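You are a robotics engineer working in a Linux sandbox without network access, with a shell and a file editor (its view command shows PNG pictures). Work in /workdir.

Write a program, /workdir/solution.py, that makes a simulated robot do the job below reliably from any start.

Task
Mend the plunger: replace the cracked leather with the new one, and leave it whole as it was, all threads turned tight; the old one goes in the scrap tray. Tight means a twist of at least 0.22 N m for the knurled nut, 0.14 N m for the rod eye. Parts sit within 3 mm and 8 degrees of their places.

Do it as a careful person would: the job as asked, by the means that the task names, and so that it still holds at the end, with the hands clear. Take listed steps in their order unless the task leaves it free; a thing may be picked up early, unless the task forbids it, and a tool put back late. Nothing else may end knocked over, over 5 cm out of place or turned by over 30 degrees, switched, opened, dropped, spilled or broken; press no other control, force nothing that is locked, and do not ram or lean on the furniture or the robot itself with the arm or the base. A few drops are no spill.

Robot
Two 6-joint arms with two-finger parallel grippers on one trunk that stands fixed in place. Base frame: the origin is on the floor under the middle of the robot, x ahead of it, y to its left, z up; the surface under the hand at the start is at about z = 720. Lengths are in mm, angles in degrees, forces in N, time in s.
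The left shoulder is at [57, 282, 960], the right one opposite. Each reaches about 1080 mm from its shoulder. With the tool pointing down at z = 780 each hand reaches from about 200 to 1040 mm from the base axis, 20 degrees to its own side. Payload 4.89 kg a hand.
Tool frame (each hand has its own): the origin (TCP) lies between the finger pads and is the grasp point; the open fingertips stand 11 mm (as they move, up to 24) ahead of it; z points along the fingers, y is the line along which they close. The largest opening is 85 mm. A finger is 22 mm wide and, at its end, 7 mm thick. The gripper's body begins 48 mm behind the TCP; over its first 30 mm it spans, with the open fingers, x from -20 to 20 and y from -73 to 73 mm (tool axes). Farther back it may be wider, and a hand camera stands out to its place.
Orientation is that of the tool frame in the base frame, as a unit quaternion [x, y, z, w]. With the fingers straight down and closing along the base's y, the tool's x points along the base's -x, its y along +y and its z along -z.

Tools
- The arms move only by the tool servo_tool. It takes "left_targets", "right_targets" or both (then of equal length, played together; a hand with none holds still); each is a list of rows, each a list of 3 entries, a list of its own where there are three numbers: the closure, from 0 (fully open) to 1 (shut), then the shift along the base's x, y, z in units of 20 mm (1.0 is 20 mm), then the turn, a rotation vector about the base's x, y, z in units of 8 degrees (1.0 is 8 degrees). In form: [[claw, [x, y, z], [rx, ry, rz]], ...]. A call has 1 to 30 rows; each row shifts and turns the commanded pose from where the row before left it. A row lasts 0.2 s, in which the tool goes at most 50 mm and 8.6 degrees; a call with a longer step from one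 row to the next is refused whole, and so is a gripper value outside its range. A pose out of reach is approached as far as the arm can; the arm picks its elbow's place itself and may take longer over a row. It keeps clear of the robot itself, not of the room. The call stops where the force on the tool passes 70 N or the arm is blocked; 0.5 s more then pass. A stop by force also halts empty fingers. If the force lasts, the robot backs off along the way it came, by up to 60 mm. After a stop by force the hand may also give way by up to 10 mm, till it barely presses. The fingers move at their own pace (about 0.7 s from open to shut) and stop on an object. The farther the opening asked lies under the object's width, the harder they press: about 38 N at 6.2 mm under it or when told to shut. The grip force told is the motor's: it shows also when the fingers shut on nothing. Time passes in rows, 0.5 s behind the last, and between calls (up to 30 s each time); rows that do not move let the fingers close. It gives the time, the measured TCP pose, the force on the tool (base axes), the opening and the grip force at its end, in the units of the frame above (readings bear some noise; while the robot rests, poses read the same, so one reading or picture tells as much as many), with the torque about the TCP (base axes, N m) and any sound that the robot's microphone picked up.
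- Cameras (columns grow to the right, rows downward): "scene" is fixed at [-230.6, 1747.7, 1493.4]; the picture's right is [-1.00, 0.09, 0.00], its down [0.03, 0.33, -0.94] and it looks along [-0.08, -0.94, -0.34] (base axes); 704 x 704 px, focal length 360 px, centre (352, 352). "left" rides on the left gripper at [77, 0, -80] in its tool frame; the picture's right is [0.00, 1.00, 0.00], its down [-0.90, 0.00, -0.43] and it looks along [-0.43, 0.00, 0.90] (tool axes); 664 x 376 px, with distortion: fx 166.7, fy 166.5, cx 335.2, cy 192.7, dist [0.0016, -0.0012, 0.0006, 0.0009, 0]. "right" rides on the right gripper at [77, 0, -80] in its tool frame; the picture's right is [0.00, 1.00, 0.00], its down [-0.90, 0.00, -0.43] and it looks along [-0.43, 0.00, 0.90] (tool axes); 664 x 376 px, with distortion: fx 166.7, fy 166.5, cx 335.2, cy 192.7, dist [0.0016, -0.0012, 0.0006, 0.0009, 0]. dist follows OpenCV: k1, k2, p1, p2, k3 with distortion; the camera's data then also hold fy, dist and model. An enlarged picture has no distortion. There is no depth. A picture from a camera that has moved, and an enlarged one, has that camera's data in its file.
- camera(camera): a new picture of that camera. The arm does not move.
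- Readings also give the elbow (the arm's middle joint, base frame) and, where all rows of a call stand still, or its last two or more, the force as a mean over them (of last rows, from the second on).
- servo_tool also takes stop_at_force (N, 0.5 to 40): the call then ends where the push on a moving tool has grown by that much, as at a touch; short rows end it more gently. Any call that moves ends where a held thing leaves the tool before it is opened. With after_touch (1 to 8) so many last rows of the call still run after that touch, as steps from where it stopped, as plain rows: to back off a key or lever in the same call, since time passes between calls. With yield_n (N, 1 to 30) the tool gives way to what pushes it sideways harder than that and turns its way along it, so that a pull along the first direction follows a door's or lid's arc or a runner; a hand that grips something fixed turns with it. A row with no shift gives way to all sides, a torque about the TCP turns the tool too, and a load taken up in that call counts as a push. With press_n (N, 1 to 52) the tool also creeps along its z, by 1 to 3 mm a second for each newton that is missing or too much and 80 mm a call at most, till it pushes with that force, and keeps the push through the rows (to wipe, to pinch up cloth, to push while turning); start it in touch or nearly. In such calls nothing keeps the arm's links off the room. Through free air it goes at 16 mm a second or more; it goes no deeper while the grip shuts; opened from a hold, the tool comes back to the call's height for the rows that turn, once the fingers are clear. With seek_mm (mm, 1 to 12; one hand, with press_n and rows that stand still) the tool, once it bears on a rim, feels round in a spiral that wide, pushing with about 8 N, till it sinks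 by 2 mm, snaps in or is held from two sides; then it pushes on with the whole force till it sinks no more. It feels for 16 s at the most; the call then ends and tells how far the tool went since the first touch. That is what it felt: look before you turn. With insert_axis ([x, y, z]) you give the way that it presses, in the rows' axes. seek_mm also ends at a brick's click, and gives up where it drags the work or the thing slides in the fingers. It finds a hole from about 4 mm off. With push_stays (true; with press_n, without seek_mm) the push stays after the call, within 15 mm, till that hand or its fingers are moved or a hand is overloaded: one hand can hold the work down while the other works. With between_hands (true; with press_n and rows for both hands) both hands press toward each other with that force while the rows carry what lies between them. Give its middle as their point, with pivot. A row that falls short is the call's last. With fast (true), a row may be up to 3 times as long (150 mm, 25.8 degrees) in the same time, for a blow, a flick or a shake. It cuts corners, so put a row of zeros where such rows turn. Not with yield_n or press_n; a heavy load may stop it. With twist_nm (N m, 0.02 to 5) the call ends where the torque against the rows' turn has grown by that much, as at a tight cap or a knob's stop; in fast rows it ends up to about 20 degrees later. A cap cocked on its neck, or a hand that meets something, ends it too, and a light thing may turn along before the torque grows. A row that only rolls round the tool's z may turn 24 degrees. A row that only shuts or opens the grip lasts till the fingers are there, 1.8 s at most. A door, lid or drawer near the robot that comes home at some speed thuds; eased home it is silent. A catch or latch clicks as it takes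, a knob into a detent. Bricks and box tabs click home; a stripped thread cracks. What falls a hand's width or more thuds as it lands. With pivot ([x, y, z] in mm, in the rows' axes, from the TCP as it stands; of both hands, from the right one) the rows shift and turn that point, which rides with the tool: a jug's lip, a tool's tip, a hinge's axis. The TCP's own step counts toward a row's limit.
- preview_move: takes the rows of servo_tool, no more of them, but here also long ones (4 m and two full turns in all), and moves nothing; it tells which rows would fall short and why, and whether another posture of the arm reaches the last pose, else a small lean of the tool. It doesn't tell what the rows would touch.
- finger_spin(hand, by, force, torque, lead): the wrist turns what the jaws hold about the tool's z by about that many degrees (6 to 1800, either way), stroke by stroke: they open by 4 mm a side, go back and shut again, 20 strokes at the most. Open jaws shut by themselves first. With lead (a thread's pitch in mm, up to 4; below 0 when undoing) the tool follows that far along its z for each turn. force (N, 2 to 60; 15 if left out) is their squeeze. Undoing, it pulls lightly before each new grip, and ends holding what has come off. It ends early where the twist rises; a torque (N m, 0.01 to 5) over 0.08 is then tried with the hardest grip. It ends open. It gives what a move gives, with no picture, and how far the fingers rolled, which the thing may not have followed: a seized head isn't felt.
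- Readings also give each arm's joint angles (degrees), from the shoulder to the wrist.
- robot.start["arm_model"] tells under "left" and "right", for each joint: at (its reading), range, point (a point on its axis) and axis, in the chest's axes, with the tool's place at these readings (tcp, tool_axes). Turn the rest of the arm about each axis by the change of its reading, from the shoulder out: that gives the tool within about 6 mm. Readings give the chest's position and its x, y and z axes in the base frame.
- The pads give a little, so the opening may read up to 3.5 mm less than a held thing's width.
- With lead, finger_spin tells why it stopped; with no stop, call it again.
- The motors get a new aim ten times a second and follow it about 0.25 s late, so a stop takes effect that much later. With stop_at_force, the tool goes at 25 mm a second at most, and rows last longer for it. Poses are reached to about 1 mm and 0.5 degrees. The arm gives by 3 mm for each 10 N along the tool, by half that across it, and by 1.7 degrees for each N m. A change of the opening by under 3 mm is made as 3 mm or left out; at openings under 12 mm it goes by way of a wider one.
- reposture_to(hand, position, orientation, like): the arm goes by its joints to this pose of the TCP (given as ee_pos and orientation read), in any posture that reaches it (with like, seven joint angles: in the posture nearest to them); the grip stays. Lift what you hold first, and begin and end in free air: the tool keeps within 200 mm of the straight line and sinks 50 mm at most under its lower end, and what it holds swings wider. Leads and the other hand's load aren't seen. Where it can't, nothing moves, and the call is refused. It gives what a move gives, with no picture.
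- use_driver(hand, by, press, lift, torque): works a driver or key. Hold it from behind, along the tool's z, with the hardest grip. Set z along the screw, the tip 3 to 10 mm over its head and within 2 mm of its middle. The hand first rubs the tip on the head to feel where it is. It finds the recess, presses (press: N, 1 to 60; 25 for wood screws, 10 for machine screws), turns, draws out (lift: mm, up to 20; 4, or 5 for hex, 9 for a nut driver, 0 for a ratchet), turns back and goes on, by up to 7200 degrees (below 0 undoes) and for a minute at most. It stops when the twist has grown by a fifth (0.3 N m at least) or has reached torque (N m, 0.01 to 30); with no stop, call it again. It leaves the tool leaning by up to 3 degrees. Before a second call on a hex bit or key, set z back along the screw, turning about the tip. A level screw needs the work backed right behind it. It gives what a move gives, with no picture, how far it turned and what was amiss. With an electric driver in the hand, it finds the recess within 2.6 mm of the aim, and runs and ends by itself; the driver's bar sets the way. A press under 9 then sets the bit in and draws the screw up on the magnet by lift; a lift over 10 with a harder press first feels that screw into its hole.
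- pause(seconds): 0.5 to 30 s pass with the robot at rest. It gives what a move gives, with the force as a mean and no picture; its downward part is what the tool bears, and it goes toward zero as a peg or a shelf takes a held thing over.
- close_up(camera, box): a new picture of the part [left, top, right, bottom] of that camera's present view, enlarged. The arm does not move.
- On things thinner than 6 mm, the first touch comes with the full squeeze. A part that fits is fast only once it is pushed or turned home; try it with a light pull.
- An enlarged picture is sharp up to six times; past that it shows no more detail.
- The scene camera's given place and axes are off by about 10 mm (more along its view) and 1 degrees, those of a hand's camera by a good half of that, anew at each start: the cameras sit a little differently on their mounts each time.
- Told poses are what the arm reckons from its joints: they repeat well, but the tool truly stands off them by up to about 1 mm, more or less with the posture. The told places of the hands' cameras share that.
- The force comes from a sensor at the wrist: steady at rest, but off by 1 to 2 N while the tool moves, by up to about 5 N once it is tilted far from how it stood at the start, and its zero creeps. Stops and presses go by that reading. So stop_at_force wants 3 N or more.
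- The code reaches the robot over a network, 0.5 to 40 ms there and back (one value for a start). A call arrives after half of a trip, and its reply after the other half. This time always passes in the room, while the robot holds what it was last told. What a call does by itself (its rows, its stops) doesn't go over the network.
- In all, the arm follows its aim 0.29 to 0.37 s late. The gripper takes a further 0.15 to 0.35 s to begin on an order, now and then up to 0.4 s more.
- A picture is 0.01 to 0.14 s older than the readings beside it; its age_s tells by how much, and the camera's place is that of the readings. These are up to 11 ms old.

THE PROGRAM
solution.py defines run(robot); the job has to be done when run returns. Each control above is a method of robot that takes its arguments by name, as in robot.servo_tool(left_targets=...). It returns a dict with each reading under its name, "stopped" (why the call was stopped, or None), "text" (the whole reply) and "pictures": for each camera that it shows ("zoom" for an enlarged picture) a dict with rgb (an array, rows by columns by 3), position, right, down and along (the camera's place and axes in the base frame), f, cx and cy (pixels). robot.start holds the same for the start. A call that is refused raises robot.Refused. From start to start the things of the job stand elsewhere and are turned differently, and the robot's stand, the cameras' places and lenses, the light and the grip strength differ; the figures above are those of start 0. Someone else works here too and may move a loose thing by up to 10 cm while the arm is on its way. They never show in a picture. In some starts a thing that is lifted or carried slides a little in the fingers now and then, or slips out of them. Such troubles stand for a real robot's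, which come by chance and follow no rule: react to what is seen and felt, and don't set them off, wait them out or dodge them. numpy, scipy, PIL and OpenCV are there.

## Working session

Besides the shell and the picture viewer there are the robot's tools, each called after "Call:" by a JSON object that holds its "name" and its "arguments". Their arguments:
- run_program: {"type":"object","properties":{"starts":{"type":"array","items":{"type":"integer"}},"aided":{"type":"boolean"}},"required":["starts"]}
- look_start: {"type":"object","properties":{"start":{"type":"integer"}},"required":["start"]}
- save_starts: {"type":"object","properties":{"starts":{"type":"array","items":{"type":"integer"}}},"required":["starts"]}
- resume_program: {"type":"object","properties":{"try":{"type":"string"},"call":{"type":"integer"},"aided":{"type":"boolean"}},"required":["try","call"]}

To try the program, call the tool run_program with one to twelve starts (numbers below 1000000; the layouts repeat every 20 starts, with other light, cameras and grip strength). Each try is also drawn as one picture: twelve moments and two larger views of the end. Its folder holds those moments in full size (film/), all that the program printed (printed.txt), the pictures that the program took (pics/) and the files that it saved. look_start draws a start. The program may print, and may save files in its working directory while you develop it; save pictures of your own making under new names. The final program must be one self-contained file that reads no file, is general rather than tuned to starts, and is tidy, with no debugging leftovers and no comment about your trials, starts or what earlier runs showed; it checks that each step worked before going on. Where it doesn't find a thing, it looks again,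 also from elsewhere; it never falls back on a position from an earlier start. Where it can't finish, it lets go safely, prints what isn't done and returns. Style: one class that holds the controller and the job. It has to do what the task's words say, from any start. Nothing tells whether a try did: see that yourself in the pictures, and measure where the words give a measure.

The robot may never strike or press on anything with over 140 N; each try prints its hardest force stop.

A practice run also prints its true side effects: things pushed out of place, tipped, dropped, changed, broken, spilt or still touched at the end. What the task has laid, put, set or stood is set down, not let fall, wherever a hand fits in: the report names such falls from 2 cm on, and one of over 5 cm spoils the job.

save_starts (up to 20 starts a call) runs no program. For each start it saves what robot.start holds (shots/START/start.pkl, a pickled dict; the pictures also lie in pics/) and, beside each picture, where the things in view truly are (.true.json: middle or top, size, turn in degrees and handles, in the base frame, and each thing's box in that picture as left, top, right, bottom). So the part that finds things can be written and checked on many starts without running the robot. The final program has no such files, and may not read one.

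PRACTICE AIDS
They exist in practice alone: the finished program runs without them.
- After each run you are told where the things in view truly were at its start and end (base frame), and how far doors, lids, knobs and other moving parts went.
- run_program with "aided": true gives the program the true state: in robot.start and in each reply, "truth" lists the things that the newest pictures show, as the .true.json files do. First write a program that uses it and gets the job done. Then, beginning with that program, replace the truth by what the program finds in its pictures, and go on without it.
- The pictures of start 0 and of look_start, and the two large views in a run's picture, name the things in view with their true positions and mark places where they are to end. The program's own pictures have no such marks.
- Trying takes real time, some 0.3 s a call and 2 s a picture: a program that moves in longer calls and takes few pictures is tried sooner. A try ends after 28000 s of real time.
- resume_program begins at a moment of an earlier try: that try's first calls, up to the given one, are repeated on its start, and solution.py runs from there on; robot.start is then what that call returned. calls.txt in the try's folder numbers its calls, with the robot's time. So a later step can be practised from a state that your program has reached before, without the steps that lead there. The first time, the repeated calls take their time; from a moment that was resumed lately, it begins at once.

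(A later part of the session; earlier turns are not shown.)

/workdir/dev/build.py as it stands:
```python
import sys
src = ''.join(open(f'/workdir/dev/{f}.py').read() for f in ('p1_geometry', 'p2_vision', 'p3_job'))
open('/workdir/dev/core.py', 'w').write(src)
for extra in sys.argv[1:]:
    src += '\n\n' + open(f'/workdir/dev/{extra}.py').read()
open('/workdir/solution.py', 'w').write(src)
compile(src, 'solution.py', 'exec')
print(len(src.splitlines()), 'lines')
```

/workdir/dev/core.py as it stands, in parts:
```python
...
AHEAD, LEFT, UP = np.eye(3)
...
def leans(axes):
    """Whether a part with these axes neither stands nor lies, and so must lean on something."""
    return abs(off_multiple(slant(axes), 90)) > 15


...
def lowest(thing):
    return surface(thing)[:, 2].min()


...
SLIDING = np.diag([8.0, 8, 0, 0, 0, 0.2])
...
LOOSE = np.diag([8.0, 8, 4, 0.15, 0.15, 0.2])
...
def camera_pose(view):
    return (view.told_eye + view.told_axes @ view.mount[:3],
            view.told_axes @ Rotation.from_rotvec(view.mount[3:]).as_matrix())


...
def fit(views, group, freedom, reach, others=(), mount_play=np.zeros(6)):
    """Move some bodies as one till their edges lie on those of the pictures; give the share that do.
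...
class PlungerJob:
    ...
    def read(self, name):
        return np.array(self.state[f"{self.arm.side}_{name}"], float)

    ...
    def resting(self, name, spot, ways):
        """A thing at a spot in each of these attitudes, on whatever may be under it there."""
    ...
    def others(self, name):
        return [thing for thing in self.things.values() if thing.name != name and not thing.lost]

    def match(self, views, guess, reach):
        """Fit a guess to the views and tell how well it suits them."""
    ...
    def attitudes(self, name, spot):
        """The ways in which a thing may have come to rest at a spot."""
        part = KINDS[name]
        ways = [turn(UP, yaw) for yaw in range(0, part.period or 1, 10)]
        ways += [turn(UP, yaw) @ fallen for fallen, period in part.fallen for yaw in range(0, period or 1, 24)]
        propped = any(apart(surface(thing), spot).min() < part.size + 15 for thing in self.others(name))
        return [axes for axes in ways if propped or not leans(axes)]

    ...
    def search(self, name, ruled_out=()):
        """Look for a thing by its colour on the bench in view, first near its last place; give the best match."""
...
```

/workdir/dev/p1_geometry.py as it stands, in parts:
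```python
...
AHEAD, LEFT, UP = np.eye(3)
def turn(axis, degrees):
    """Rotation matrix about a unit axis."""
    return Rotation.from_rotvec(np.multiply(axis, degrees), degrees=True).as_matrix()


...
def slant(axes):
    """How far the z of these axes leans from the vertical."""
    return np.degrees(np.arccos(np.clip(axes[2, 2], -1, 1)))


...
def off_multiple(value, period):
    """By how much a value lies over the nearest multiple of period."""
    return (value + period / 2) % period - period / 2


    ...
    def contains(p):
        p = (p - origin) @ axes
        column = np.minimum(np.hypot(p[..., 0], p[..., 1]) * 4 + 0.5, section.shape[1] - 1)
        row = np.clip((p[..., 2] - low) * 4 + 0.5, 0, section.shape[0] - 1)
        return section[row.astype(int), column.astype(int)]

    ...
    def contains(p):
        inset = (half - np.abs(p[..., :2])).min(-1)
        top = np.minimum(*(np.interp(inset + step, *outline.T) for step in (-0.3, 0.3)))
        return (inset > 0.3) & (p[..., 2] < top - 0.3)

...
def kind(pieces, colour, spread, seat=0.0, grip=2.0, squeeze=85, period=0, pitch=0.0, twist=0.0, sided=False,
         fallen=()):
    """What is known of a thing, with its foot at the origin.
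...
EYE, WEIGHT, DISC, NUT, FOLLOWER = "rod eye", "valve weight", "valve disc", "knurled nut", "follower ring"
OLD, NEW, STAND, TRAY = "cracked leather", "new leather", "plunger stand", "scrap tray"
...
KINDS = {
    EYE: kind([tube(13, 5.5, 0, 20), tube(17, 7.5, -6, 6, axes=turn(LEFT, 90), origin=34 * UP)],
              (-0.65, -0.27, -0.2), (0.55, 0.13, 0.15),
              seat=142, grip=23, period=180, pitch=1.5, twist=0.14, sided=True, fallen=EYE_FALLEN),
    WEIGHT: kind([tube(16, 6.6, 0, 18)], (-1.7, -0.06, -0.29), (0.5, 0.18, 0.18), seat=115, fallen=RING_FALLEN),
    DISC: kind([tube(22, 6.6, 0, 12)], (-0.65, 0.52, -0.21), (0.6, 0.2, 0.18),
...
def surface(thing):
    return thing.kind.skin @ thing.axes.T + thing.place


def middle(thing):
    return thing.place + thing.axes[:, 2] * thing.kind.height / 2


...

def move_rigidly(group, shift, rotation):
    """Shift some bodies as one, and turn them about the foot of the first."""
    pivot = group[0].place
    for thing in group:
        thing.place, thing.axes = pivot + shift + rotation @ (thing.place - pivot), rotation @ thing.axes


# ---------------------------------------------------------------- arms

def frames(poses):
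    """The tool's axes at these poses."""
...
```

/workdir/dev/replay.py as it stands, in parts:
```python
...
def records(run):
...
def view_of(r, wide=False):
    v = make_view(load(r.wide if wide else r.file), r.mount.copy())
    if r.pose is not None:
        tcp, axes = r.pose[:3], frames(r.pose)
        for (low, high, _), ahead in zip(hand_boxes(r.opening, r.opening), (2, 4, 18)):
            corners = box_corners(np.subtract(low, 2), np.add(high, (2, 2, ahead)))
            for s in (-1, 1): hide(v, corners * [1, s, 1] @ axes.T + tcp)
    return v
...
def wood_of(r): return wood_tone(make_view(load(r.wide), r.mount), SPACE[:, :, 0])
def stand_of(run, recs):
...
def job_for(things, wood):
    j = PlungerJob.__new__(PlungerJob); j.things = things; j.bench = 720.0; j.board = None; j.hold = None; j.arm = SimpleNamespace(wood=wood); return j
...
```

```bash
cd /workdir; cat dev/t31.py; grep -h -E "guess .*slant [0-9.]+/(1[5-9]|[2-6][0-9]|7[0-4]|10[6-9]|1[1-5][0-9]|16[0-4]) " runs/030_start*/log.txt | wc -l; for d in runs/030_start*; do grep -H -E "guess .*slant [0-9.]+/(1[5-9]|[2-6][0-9]|7[0-4]|10[6-9]|1[1-5][0-9]|16[0-4]) " $d/log.txt | grep -v " n [12] " | cut -c15-150; done
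```

```text
from replay import *
import time
def leaning(name, spot, leans, step):
    return [laid(name, turn(UP, yaw) @ turn(LEFT, lean), np.r_[spot[:2], 720]) for lean in leans for yaw in range(0, 360, step)]
for run, name, centre, t0, leans, stack in (('runs/029_start7502', DISC, (584, -65, 740), 185, (25, 55), (OLD, FOLLOWER, NUT)), ('runs/029_start7914', NEW, (690, 128, 744), 421, (25, 55, 125, 155), ())):
    recs = records(run); stand = stand_of(run, recs); centre = np.array(centre, float)
    things = {STAND: stand, **{n: body(n, stand.place + UP * KINDS[n].seat, stand.axes) for n in stack}}
    k = 0
    for r in recs:
        if r.name != name or r.t < t0 or r.n < 9: continue
        err = np.array(ast.literal_eval(r.rest[4:r.rest.index(']') + 1]))
        if np.hypot(*err[:2]) > 30: continue
        k += 1
        if k > 14: break
        v = view_of(r); j = job_for(things, wood_of(r)); eye = camera_pose(v)[0]
        spot = eye + (centre - eye) * (eye[2] - 720 - KINDS[name].height / 2) / (eye[2] - centre[2]) + [3, -3, 0]
        t = time.time(); out = []
        for g in leaning(name, spot, leans, 30):
            s0 = fit([v], [g], SLIDING, 20, j.others(name)); s1 = fit([v], [g], LOOSE, 4, j.others(name)); s2 = fit([v], [g], LOOSE, 4, j.others(name))
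            out.append((s0, s1, s2, g))
        out.sort(key=lambda o: -o[1]); s0, s1, s2, g = out[0]
        print(name, r.no, 'was %.2f' % r.score, 'now %.2f %.2f %.2f' % (s0, s1, s2), 'best s0 %.2f s2 %.2f' % (max(o[0] for o in out), max(o[2] for o in out)), np.round(middle(g) - centre, 1), 'slant %.0f head %.0f' % (slant(g.axes), heading(g.axes[:, 2])), 'low %.1f' % lowest(g), 'dist %.0f' % np.linalg.norm(eye - centre), 'cpu %.1f' % (time.time() - t))
75
9010/log.txt: 248.5   guess valve disc #47 n 39 score [0.84, 0.83, 0.49] colour 0.43 err [-0.5, 0.2, 1.2] slant 59.4/59 OK cpu 1.6
9010/log.txt: 253.3   guess valve disc #48 n 40 score [0.78, 0.78, 0.77] colour 0.24 err [-0.2, 0.2, 0.7] slant 59.3/59 OK cpu 2.9
9010/log.txt: 511.1   guess new leather #70 n 94 score [0.71, 0.71, 0.71] colour 0.99 err [0.1, 1.1, -0.1] slant 35.4/36 OK cpu 5.8
9010/log.txt: 520.4   guess new leather #71 n 95 score [0.67, 0.67, 0.43] colour 0.94 err [0.1, 1.1, 0.1] slant 35.3/36 OK cpu 7.4
9101/log.txt: 776.2   guess valve disc #85 n 5 score [0.0, 0.0, 0.0] colour 0.02 err [64.0, -11.6, 79.7] slant 0.0/57 REJECTED cpu 0.1
9101/log.txt: 776.2   guess valve disc #86 n 39 score [0.84, 0.83, 0.82] colour 0.90 err [0.3, 0.2, 0.1] slant 56.6/57 OK cpu 1.6
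9101/log.txt: 781.4   guess valve disc #87 n 40 score [0.82, 0.82, 0.82] colour 0.85 err [0.5, 0.3, -0.3] slant 56.4/57 OK cpu 2.5
9202/log.txt: 442.5   guess follower ring #70 n 39 score [0.78, 0.77, 0.77] colour 0.84 err [-1.6, 1.8, 3.2] slant 46.1/46 OK cpu 1.8
9202/log.txt: 447.5   guess follower ring #71 n 40 score [0.7, 0.7, 0.69] colour 0.73 err [0.4, 1.6, 1.1] slant 45.6/46 OK cpu 3.3
9202/log.txt: 513.3   guess cracked leather #80 n 77 score [0.67, 0.67, 0.62] colour 0.75 err [0.1, 1.3, 2.4] slant 43.0/38 OK cpu 4.5
9202/log.txt: 513.3   guess cracked leather #81 n 77 score [0.66, 0.63, 0.6] colour 0.96 err [122.5, -150.6, -4.8] slant 160.0/38 OK cpu
9202/log.txt: 513.3   guess cracked leather #82 n 77 score [0.24, 0.24, 0.24] colour 0.04 err [-117.7, -103.6, 4.0] slant 90.0/38 REJECT
9202/log.txt: 526.4   guess cracked leather #83 n 78 score [0.59, 0.59, 0.58] colour 0.82 err [1.2, 1.0, 0.7] slant 39.1/38 OK cpu 7.5
9303/log.txt: 200.3   guess valve disc #39 n 39 score [0.84, 0.84, 0.6] colour 0.39 err [-0.3, -0.7, 1.0] slant 53.0/53 OK cpu 1.9
9303/log.txt: 205.4   guess valve disc #40 n 40 score [0.81, 0.8, 0.8] colour 0.81 err [0.3, -0.6, 0.2] slant 52.6/53 OK cpu 2.7
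9303/log.txt: 462.0   guess cracked leather #60 n 9 score [0.29, 0.23, 0.18] colour 0.17 err [71.8, 1.2, 141.9] slant 0.0/37 REJECTED cp
9303/log.txt: 462.0   guess cracked leather #61 n 77 score [0.71, 0.7, 0.65] colour 0.97 err [1.5, -0.8, -1.0] slant 36.0/37 OK cpu 4.4
9303/log.txt: 471.0   guess cracked leather #62 n 78 score [0.72, 0.72, 0.71] colour 0.96 err [0.9, -0.6, 0.3] slant 36.7/37 OK cpu 7.4
9303/log.txt: 538.3   guess new leather #69 n 94 score [0.77, 0.76, 0.62] colour 0.62 err [1.1, -0.7, 0.1] slant 31.7/32 OK cpu 6.1
9303/log.txt: 547.7   guess new leather #70 n 95 score [0.76, 0.74, 0.74] colour 0.74 err [0.7, -0.7, 0.8] slant 31.7/32 OK cpu 9.5
9404/log.txt: 481.9   guess cracked leather #65 n 77 score [0.68, 0.57, 0.45] colour 0.95 err [-0.4, 0.3, -0.1] slant 43.4/43 OK cpu 4.3
9404/log.txt: 489.4   guess cracked leather #66 n 78 score [0.69, 0.4, 0.39] colour 0.96 err [-0.1, 0.4, -0.9] slant 43.4/43 OK cpu 7.5
9404/log.txt: 573.5   guess new leather #93 n 94 score [0.7, 0.69, 0.62] colour 0.84 err [-0.1, 0.5, -0.5] slant 32.2/32 OK cpu 5.0
9404/log.txt: 581.7   guess new leather #94 n 95 score [0.7, 0.7, 0.7] colour 0.39 err [-0.5, 0.6, 0.2] slant 32.5/32 OK cpu 8.4
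9606/log.txt: 419.1   guess new leather #58 n 9 score [0.35, 0.34, 0.3] colour 0.39 err [62.9, 26.6, 33.0] slant 0.0/25 REJECTED cpu 0.3
9606/log.txt: 419.1   guess new leather #59 n 94 score [0.7, 0.7, 0.69] colour 0.79 err [0.4, -0.9, -0.4] slant 22.8/25 OK cpu 5.0
9606/log.txt: 427.7   guess new leather #60 n 95 score [0.72, 0.71, 0.71] colour 0.99 err [0.3, -0.8, 0.3] slant 25.0/25 OK cpu 8.8
9707/log.txt: 393.2   guess cracked leather #52 n 77 score [0.49, 0.47, 0.47] colour 0.75 err [-5.8, 1.5, -4.7] slant 155.0/42 REJECTED 
9707/log.txt: 393.2   guess cracked leather #53 n 77 score [0.62, 0.61, 0.59] colour 0.68 err [-212.0, -115.6, 3.0] slant 90.0/42 OK cpu
9707/log.txt: 393.2   guess cracked leather #54 n 77 score [0.41, 0.39, 0.39] colour 0.23 err [-54.9, -63.5, 5.2] slant 121.1/42 REJECTE
9707/log.txt: 405.3   guess cracked leather #55 n 78 score [0.32, 0.31, 0.3] colour 0.18 err [-221.9, -106.3, -4.7] slant 155.0/42 REJEC
9707/log.txt: 410.8   guess cracked leather #57 n 77 score [0.61, 0.53, 0.52] colour 0.89 err [-3.4, 0.4, 3.0] slant 90.0/42 OK cpu 4.2
9707/log.txt: 410.8   guess cracked leather #58 n 17 score [0.7, 0.61, 0.58] colour 0.46 err [-324.0, -586.6, 3.0] slant 90.0/42 OK cpu 
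9707/log.txt: 436.1   guess cracked leather #60 n 77 score [0.59, 0.59, 0.58] colour 0.99 err [-2.8, 3.4, -4.7] slant 155.0/42 OK cpu 4.
9707/log.txt: 436.1   guess cracked leather #61 n 17 score [0.37, 0.34, 0.32] colour 0.04 err [318.8, -163.9, -16.0] slant 180.0/42 REJE
9707/log.txt: 436.1   guess cracked leather #62 n 77 score [0.49, 0.49, 0.39] colour 0.47 err [-192.0, -28.0, 3.0] slant 90.0/42 REJECTE
9707/log.txt: 436.1   guess cracked leather #63 n 17 score [0.45, 0.43, 0.42] colour 0.24 err [103.5, -210.4, 3.0] slant 90.0/42 REJECTE
9707/log.txt: 448.6   guess cracked leather #64 n 78 score [0.48, 0.47, 0.47] colour 0.78 err [-1.0, 0.3, 1.0] slant 55.0/42 REJECTED cp
9707/log.txt: 459.8   guess cracked leather #66 n 77 score [0.63, 0.62, 0.61] colour 0.95 err [-2.0, -1.1, -2.5] slant 38.2/42 OK cpu 4.
9707/log.txt: 459.8   guess cracked leather #67 n 77 score [0.62, 0.6, 0.59] colour 0.90 err [-2.8, -1.0, -3.8] slant 143.6/42 OK cpu 4.
9707/log.txt: 459.8   guess cracked leather #68 n 17 score [0.39, 0.34, 0.34] colour 0.31 err [123.8, -107.5, 3.0] slant 90.0/42 REJECTE
9707/log.txt: 474.6   guess cracked leather #69 n 78 score [0.72, 0.44, 0.43] colour 0.91 err [-0.6, 0.5, 0.5] slant 42.2/42 OK cpu 7.1
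9707/log.txt: 552.5   guess new leather #78 n 94 score [0.71, 0.71, 0.58] colour 0.91 err [0.7, 0.8, -0.8] slant 29.8/30 OK cpu 5.2
9707/log.txt: 563.0   guess new leather #79 n 95 score [0.7, 0.7, 0.7] colour 0.78 err [-0.7, 0.5, 0.7] slant 30.1/30 OK cpu 8.6
```

```bash
cd /workdir; for f in p1_geometry p2_vision p3_job; do cp dev/$f.py dev/$f.py.bak7; done
python3 - <<'E'
import re
p='/workdir/dev/p1_geometry.py'; s=open(p).read()
s=s.replace('''def move_rigidly(group, shift, rotation):''','''def overlap(thing, others):
    """The share of a body's surface that lies inside others."""
    points = surface(thing)
    inside = np.zeros(len(points), bool)
    for other in others:
        if np.linalg.norm(middle(other) - middle(thing)) < other.kind.size + thing.kind.size:
            for piece in other.kind.pieces:
                inside |= piece.contains((points - other.place) @ other.axes)
    return inside.mean()


def move_rigidly(group, shift, rotation):''')
s=s.replace('''

# ---------------------------------------------------------------- arms''','''

def turn_over(thing):
    """Let a body's top and foot change places."""
    move_rigidly([thing], thing.axes[:, 2] * thing.kind.height, turn(thing.axes[:, 0], 180))


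# ---------------------------------------------------------------- arms''')
open(p,'w').write(s)
E
python3 dev/build.py
cat > dev/t37.py <<'E'
from replay import *
import time
SEAT = (OLD, FOLLOWER, NUT, DISC, WEIGHT)
def cases():
    for run in sorted(glob.glob('runs/030_start*')):
        if run.endswith('9808'): continue
        recs = records(run); stand = stand_of(run, recs)
        for r in recs:
            m = re.search(r'err (\[.*?\]) slant ([\d.]+)/(\d+) ', r.rest)
            if r.name not in (OLD, NEW) or not m or r.n < 30 or np.hypot(*ast.literal_eval(m[1])[:2]) > 30 or abs(off_multiple(int(m[3]), 90)) < 15: continue
            yield run, r, stand, int(m[3])
V = {'now': (25, 55, 90, 125, 155), 'b': (33, 58, 90, 122, 147), 'c': (22, 40, 60, 90, 120, 140, 158)}
part = int(sys.argv[1])
for k, (run, r, stand, tilt) in enumerate(cases()):
    if k % 2 != part: continue
    v = view_of(r); j = job_for({STAND: stand}, wood_of(r)); eye, axes = camera_pose(v)
    ray = axes @ np.linalg.solve(v.lens, [332, 188, 1]); spot = eye + ray * (745 - eye[2]) / ray[2]
    out = []
    for key, L in V.items():
        KINDS[r.name].fallen = [(turn(LEFT, l), 360) for l in L] + [(turn(LEFT, 180), 0)]
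        G = j.resting(r.name, spot, j.attitudes(r.name, spot))
        for g in G: g.score = j.match([v], g, 20) - 0.06 * (slant(g.axes) > 12); g.ov = overlap(g, [stand])
        a = max(G, key=lambda g: g.score); b = max(G, key=lambda g: g.score - 2 * g.ov)
        out.append('%s %.2f/%3.0f ov %.2f | %.2f/%3.0f' % (key, a.score, slant(a.axes), a.ov, b.score - 2 * b.ov, slant(b.axes)))
    print(run[-4:], r.name[:3], r.no, 'true', tilt, '  '.join(out), flush=True)
E
(OMP_NUM_THREADS=1 python3 dev/t37.py 0 > /tmp/a.txt 2>&1 & OMP_NUM_THREADS=1 python3 dev/t37.py 1 > /tmp/b.txt 2>&1; wait); sort /tmp/a.txt /tmp/b.txt
```

```text
1410 lines
9010 new 70 true 36 now 0.66/ 35 ov 0.00 | 0.66/ 35  b 0.66/ 36 ov 0.00 | 0.66/ 36  c 0.66/ 36 ov 0.00 | 0.66/ 36
9010 new 71 true 36 now 0.54/122 ov 0.00 | 0.53/122  b 0.63/ 35 ov 0.00 | 0.63/ 35  c 0.62/ 35 ov 0.00 | 0.62/ 35
9202 cra 80 true 38 now 0.61/ 43 ov 0.00 | 0.61/ 43  b 0.59/ 42 ov 0.00 | 0.59/ 42  c 0.61/ 42 ov 0.00 | 0.61/ 42
9202 cra 83 true 38 now 0.63/ 38 ov 0.00 | 0.63/ 38  b 0.64/ 38 ov 0.00 | 0.64/ 38  c 0.64/ 39 ov 0.00 | 0.64/ 39
9303 cra 61 true 37 now 0.65/ 36 ov 0.00 | 0.65/ 36  b 0.68/ 33 ov 0.01 | 0.65/ 33  c 0.67/ 39 ov 0.00 | 0.67/ 39
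9303 cra 62 true 37 now 0.64/ 34 ov 0.00 | 0.64/ 34  b 0.69/ 37 ov 0.00 | 0.69/ 37  c 0.69/ 37 ov 0.00 | 0.69/ 37
9303 new 69 true 32 now 0.71/ 32 ov 0.00 | 0.71/ 32  b 0.70/ 32 ov 0.00 | 0.70/ 32  c 0.71/ 32 ov 0.00 | 0.71/ 32
9303 new 70 true 32 now 0.70/ 31 ov 0.00 | 0.70/ 31  b 0.69/ 32 ov 0.00 | 0.69/ 32  c 0.52/  0 ov 0.18 | 0.51/140
9404 cra 65 true 43 now 0.62/ 43 ov 0.00 | 0.62/ 43  b 0.62/ 43 ov 0.00 | 0.62/ 43  c 0.63/ 43 ov 0.00 | 0.63/ 43
9404 cra 66 true 43 now 0.44/125 ov 0.00 | 0.44/125  b 0.44/ 90 ov 0.26 | 0.38/122  c 0.69/ 43 ov 0.00 | 0.69/ 43
9404 new 93 true 32 now 0.63/ 32 ov 0.00 | 0.63/ 32  b 0.64/ 33 ov 0.00 | 0.64/ 33  c 0.64/ 32 ov 0.00 | 0.64/ 32
9404 new 94 true 32 now 0.69/ 33 ov 0.00 | 0.68/ 33  b 0.70/ 33 ov 0.00 | 0.70/ 33  c 0.69/ 33 ov 0.01 | 0.68/ 34
9606 new 59 true 25 now 0.66/ 23 ov 0.00 | 0.66/ 23  b 0.67/ 27 ov 0.00 | 0.67/ 27  c 0.67/ 28 ov 0.00 | 0.67/ 28
9606 new 60 true 25 now 0.66/ 25 ov 0.01 | 0.64/ 25  b 0.54/ 29 ov 0.09 | 0.47/153  c 0.66/ 25 ov 0.02 | 0.62/ 25
9707 cra 52 true 42 now 0.50/ 90 ov 0.09 | 0.40/123  b 0.51/122 ov 0.01 | 0.50/122  c 0.65/ 42 ov 0.00 | 0.65/ 42
9707 cra 57 true 42 now 0.56/ 90 ov 0.00 | 0.56/ 90  b 0.56/ 90 ov 0.00 | 0.56/ 90  c 0.64/ 42 ov 0.00 | 0.64/ 42
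9707 cra 60 true 42 now 0.54/ 55 ov 0.17 | 0.52/130  b 0.69/ 42 ov 0.00 | 0.69/ 42  c 0.69/ 42 ov 0.00 | 0.69/ 42
9707 cra 64 true 42 now 0.47/121 ov 0.02 | 0.44/121  b 0.50/117 ov 0.32 | 0.45/147  c 0.52/ 42 ov 0.00 | 0.52/ 42
9707 cra 66 true 42 now 0.57/151 ov 0.08 | 0.54/ 48  b 0.68/ 42 ov 0.00 | 0.68/ 42  c 0.69/ 42 ov 0.00 | 0.69/ 42
9707 cra 67 true 42 now 0.49/125 ov 0.00 | 0.49/125  b 0.49/122 ov 0.00 | 0.49/122  c 0.48/140 ov 0.01 | 0.47/120
9707 cra 69 true 42 now 0.44/156 ov 0.10 | 0.39/125  b 0.52/ 39 ov 0.00 | 0.52/ 39  c 0.68/ 42 ov 0.00 | 0.68/ 42
9707 new 78 true 30 now 0.66/ 30 ov 0.00 | 0.66/ 30  b 0.66/ 30 ov 0.00 | 0.66/ 30  c 0.64/ 30 ov 0.00 | 0.64/ 30
9707 new 79 true 30 now 0.68/ 30 ov 0.00 | 0.68/ 30  b 0.68/ 30 ov 0.00 | 0.68/ 30  c 0.68/ 30 ov 0.00 | 0.68/ 30
```

```bash
cd /workdir; cat > dev/t38.py <<'E'
exec(open('/workdir/dev/t37.py').read().split("V = {")[0])
part = int(sys.argv[1])
L = (22, 40, 60, 90, 120, 140, 158)
for k, (run, r, stand, tilt) in enumerate(cases()):
    if k % 2 != part: continue
    v = view_of(r); j = job_for({STAND: stand}, wood_of(r)); eye, axes = camera_pose(v)
    ray = axes @ np.linalg.solve(v.lens, [332, 188, 1]); spot = eye + ray * (745 - eye[2]) / ray[2]
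    KINDS[r.name].fallen = [(turn(LEFT, l), 360) for l in L] + [(turn(LEFT, 180), 0)]
    out = []
    for off in (0, 8, 16):
        G = j.resting(r.name, spot, [turn(UP, off) @ a for a in j.attitudes(r.name, spot)]); res = []
        for g in G:
            s0 = fit([v], [g], SLIDING, 20, [stand]); row = [(s0 - 0.06 * (slant(g.axes) > 12) - 1.5 * overlap(g, [stand]), slant(g.axes))]
            if s0 > 0.25:
                for _ in range(2):
                    s = fit([v], [g], LOOSE, 4, [stand]) - (0.03 if leans(g.axes) else 0.15) - 0.06 * (slant(g.axes) > 12) - 1.5 * overlap(g, [stand])
                    row.append(max(row[-1], (s * (lowest(g) > 716), slant(g.axes))))
            res.append((row + row * 2)[:3] if len(row) == 1 else row)
        out.append('%.2f/%3.0f %.2f/%3.0f' % (*max(x[1] for x in res), *max(x[2] for x in res)))
    print(run[-4:], r.name[:3], r.no, 'true', tilt, ' | '.join(out), flush=True)
E
(OMP_NUM_THREADS=1 python3 dev/t38.py 0 > /tmp/a.txt 2>&1 & OMP_NUM_THREADS=1 python3 dev/t38.py 1 > /tmp/b.txt 2>&1; wait); sort /tmp/a.txt /tmp/b.txt
```

```text
9010 new 70 true 36 0.66/ 36 0.66/ 36 | 0.66/ 36 0.66/ 36 | 0.66/ 36 0.66/ 36
9010 new 71 true 36 0.62/ 35 0.63/ 35 | 0.61/ 35 0.62/ 35 | 0.62/ 35 0.63/ 35
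9202 cra 80 true 38 0.61/ 42 0.61/ 43 | 0.61/ 42 0.62/ 42 | 0.60/ 42 0.61/ 43
9202 cra 83 true 38 0.64/ 39 0.65/ 39 | 0.65/ 39 0.65/ 39 | 0.65/ 39 0.65/ 39
9303 cra 61 true 37 0.67/ 39 0.67/ 39 | 0.66/ 39 0.66/ 39 | 0.66/ 39 0.67/ 38
9303 cra 62 true 37 0.69/ 37 0.69/ 37 | 0.69/ 37 0.69/ 37 | 0.69/ 37 0.69/ 37
9303 new 69 true 32 0.71/ 32 0.71/ 32 | 0.71/ 32 0.71/ 32 | 0.71/ 32 0.71/ 32
9303 new 70 true 32 0.51/140 0.69/ 32 | 0.50/150 0.69/ 32 | 0.69/ 31 0.70/ 32
9404 cra 65 true 43 0.63/ 43 0.64/ 43 | 0.63/ 43 0.63/ 43 | 0.63/ 43 0.63/ 43
9404 cra 66 true 43 0.69/ 43 0.69/ 43 | 0.68/ 43 0.68/ 43 | 0.68/ 43 0.68/ 43
9404 new 93 true 32 0.64/ 32 0.64/ 32 | 0.64/ 33 0.64/ 33 | 0.63/ 32 0.64/ 32
9404 new 94 true 32 0.68/ 34 0.69/ 33 | 0.68/ 33 0.69/ 33 | 0.68/ 33 0.69/ 33
9606 new 59 true 25 0.67/ 28 0.68/ 27 | 0.65/ 23 0.69/ 26 | 0.65/ 23 0.69/ 27
9606 new 60 true 25 0.63/ 25 0.67/ 25 | 0.61/ 25 0.68/ 25 | 0.61/ 25 0.68/ 25
9707 cra 52 true 42 0.65/ 42 0.66/ 42 | 0.65/ 42 0.65/ 42 | 0.65/ 42 0.66/ 42
9707 cra 57 true 42 0.64/ 42 0.64/ 42 | 0.64/ 42 0.64/ 42 | 0.64/ 42 0.64/ 42
9707 cra 60 true 42 0.69/ 42 0.69/ 42 | 0.69/ 42 0.69/ 42 | 0.69/ 42 0.69/ 42
9707 cra 64 true 42 0.52/ 42 0.57/ 42 | 0.56/ 42 0.57/ 42 | 0.62/ 42 0.62/ 42
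9707 cra 66 true 42 0.69/ 42 0.69/ 42 | 0.67/ 42 0.68/ 42 | 0.67/ 42 0.68/ 43
9707 cra 67 true 42 0.47/120 0.47/142 | 0.49/140 0.49/140 | 0.48/140 0.48/141
9707 cra 69 true 42 0.68/ 42 0.68/ 42 | 0.67/ 42 0.67/ 42 | 0.68/ 42 0.68/ 42
9707 new 78 true 30 0.64/ 30 0.66/ 30 | 0.54/ 28 0.66/ 30 | 0.56/ 33 0.65/ 30
9707 new 79 true 30 0.68/ 30 0.68/ 30 | 0.69/ 30 0.69/ 30 | 0.67/ 30 0.68/ 30
```

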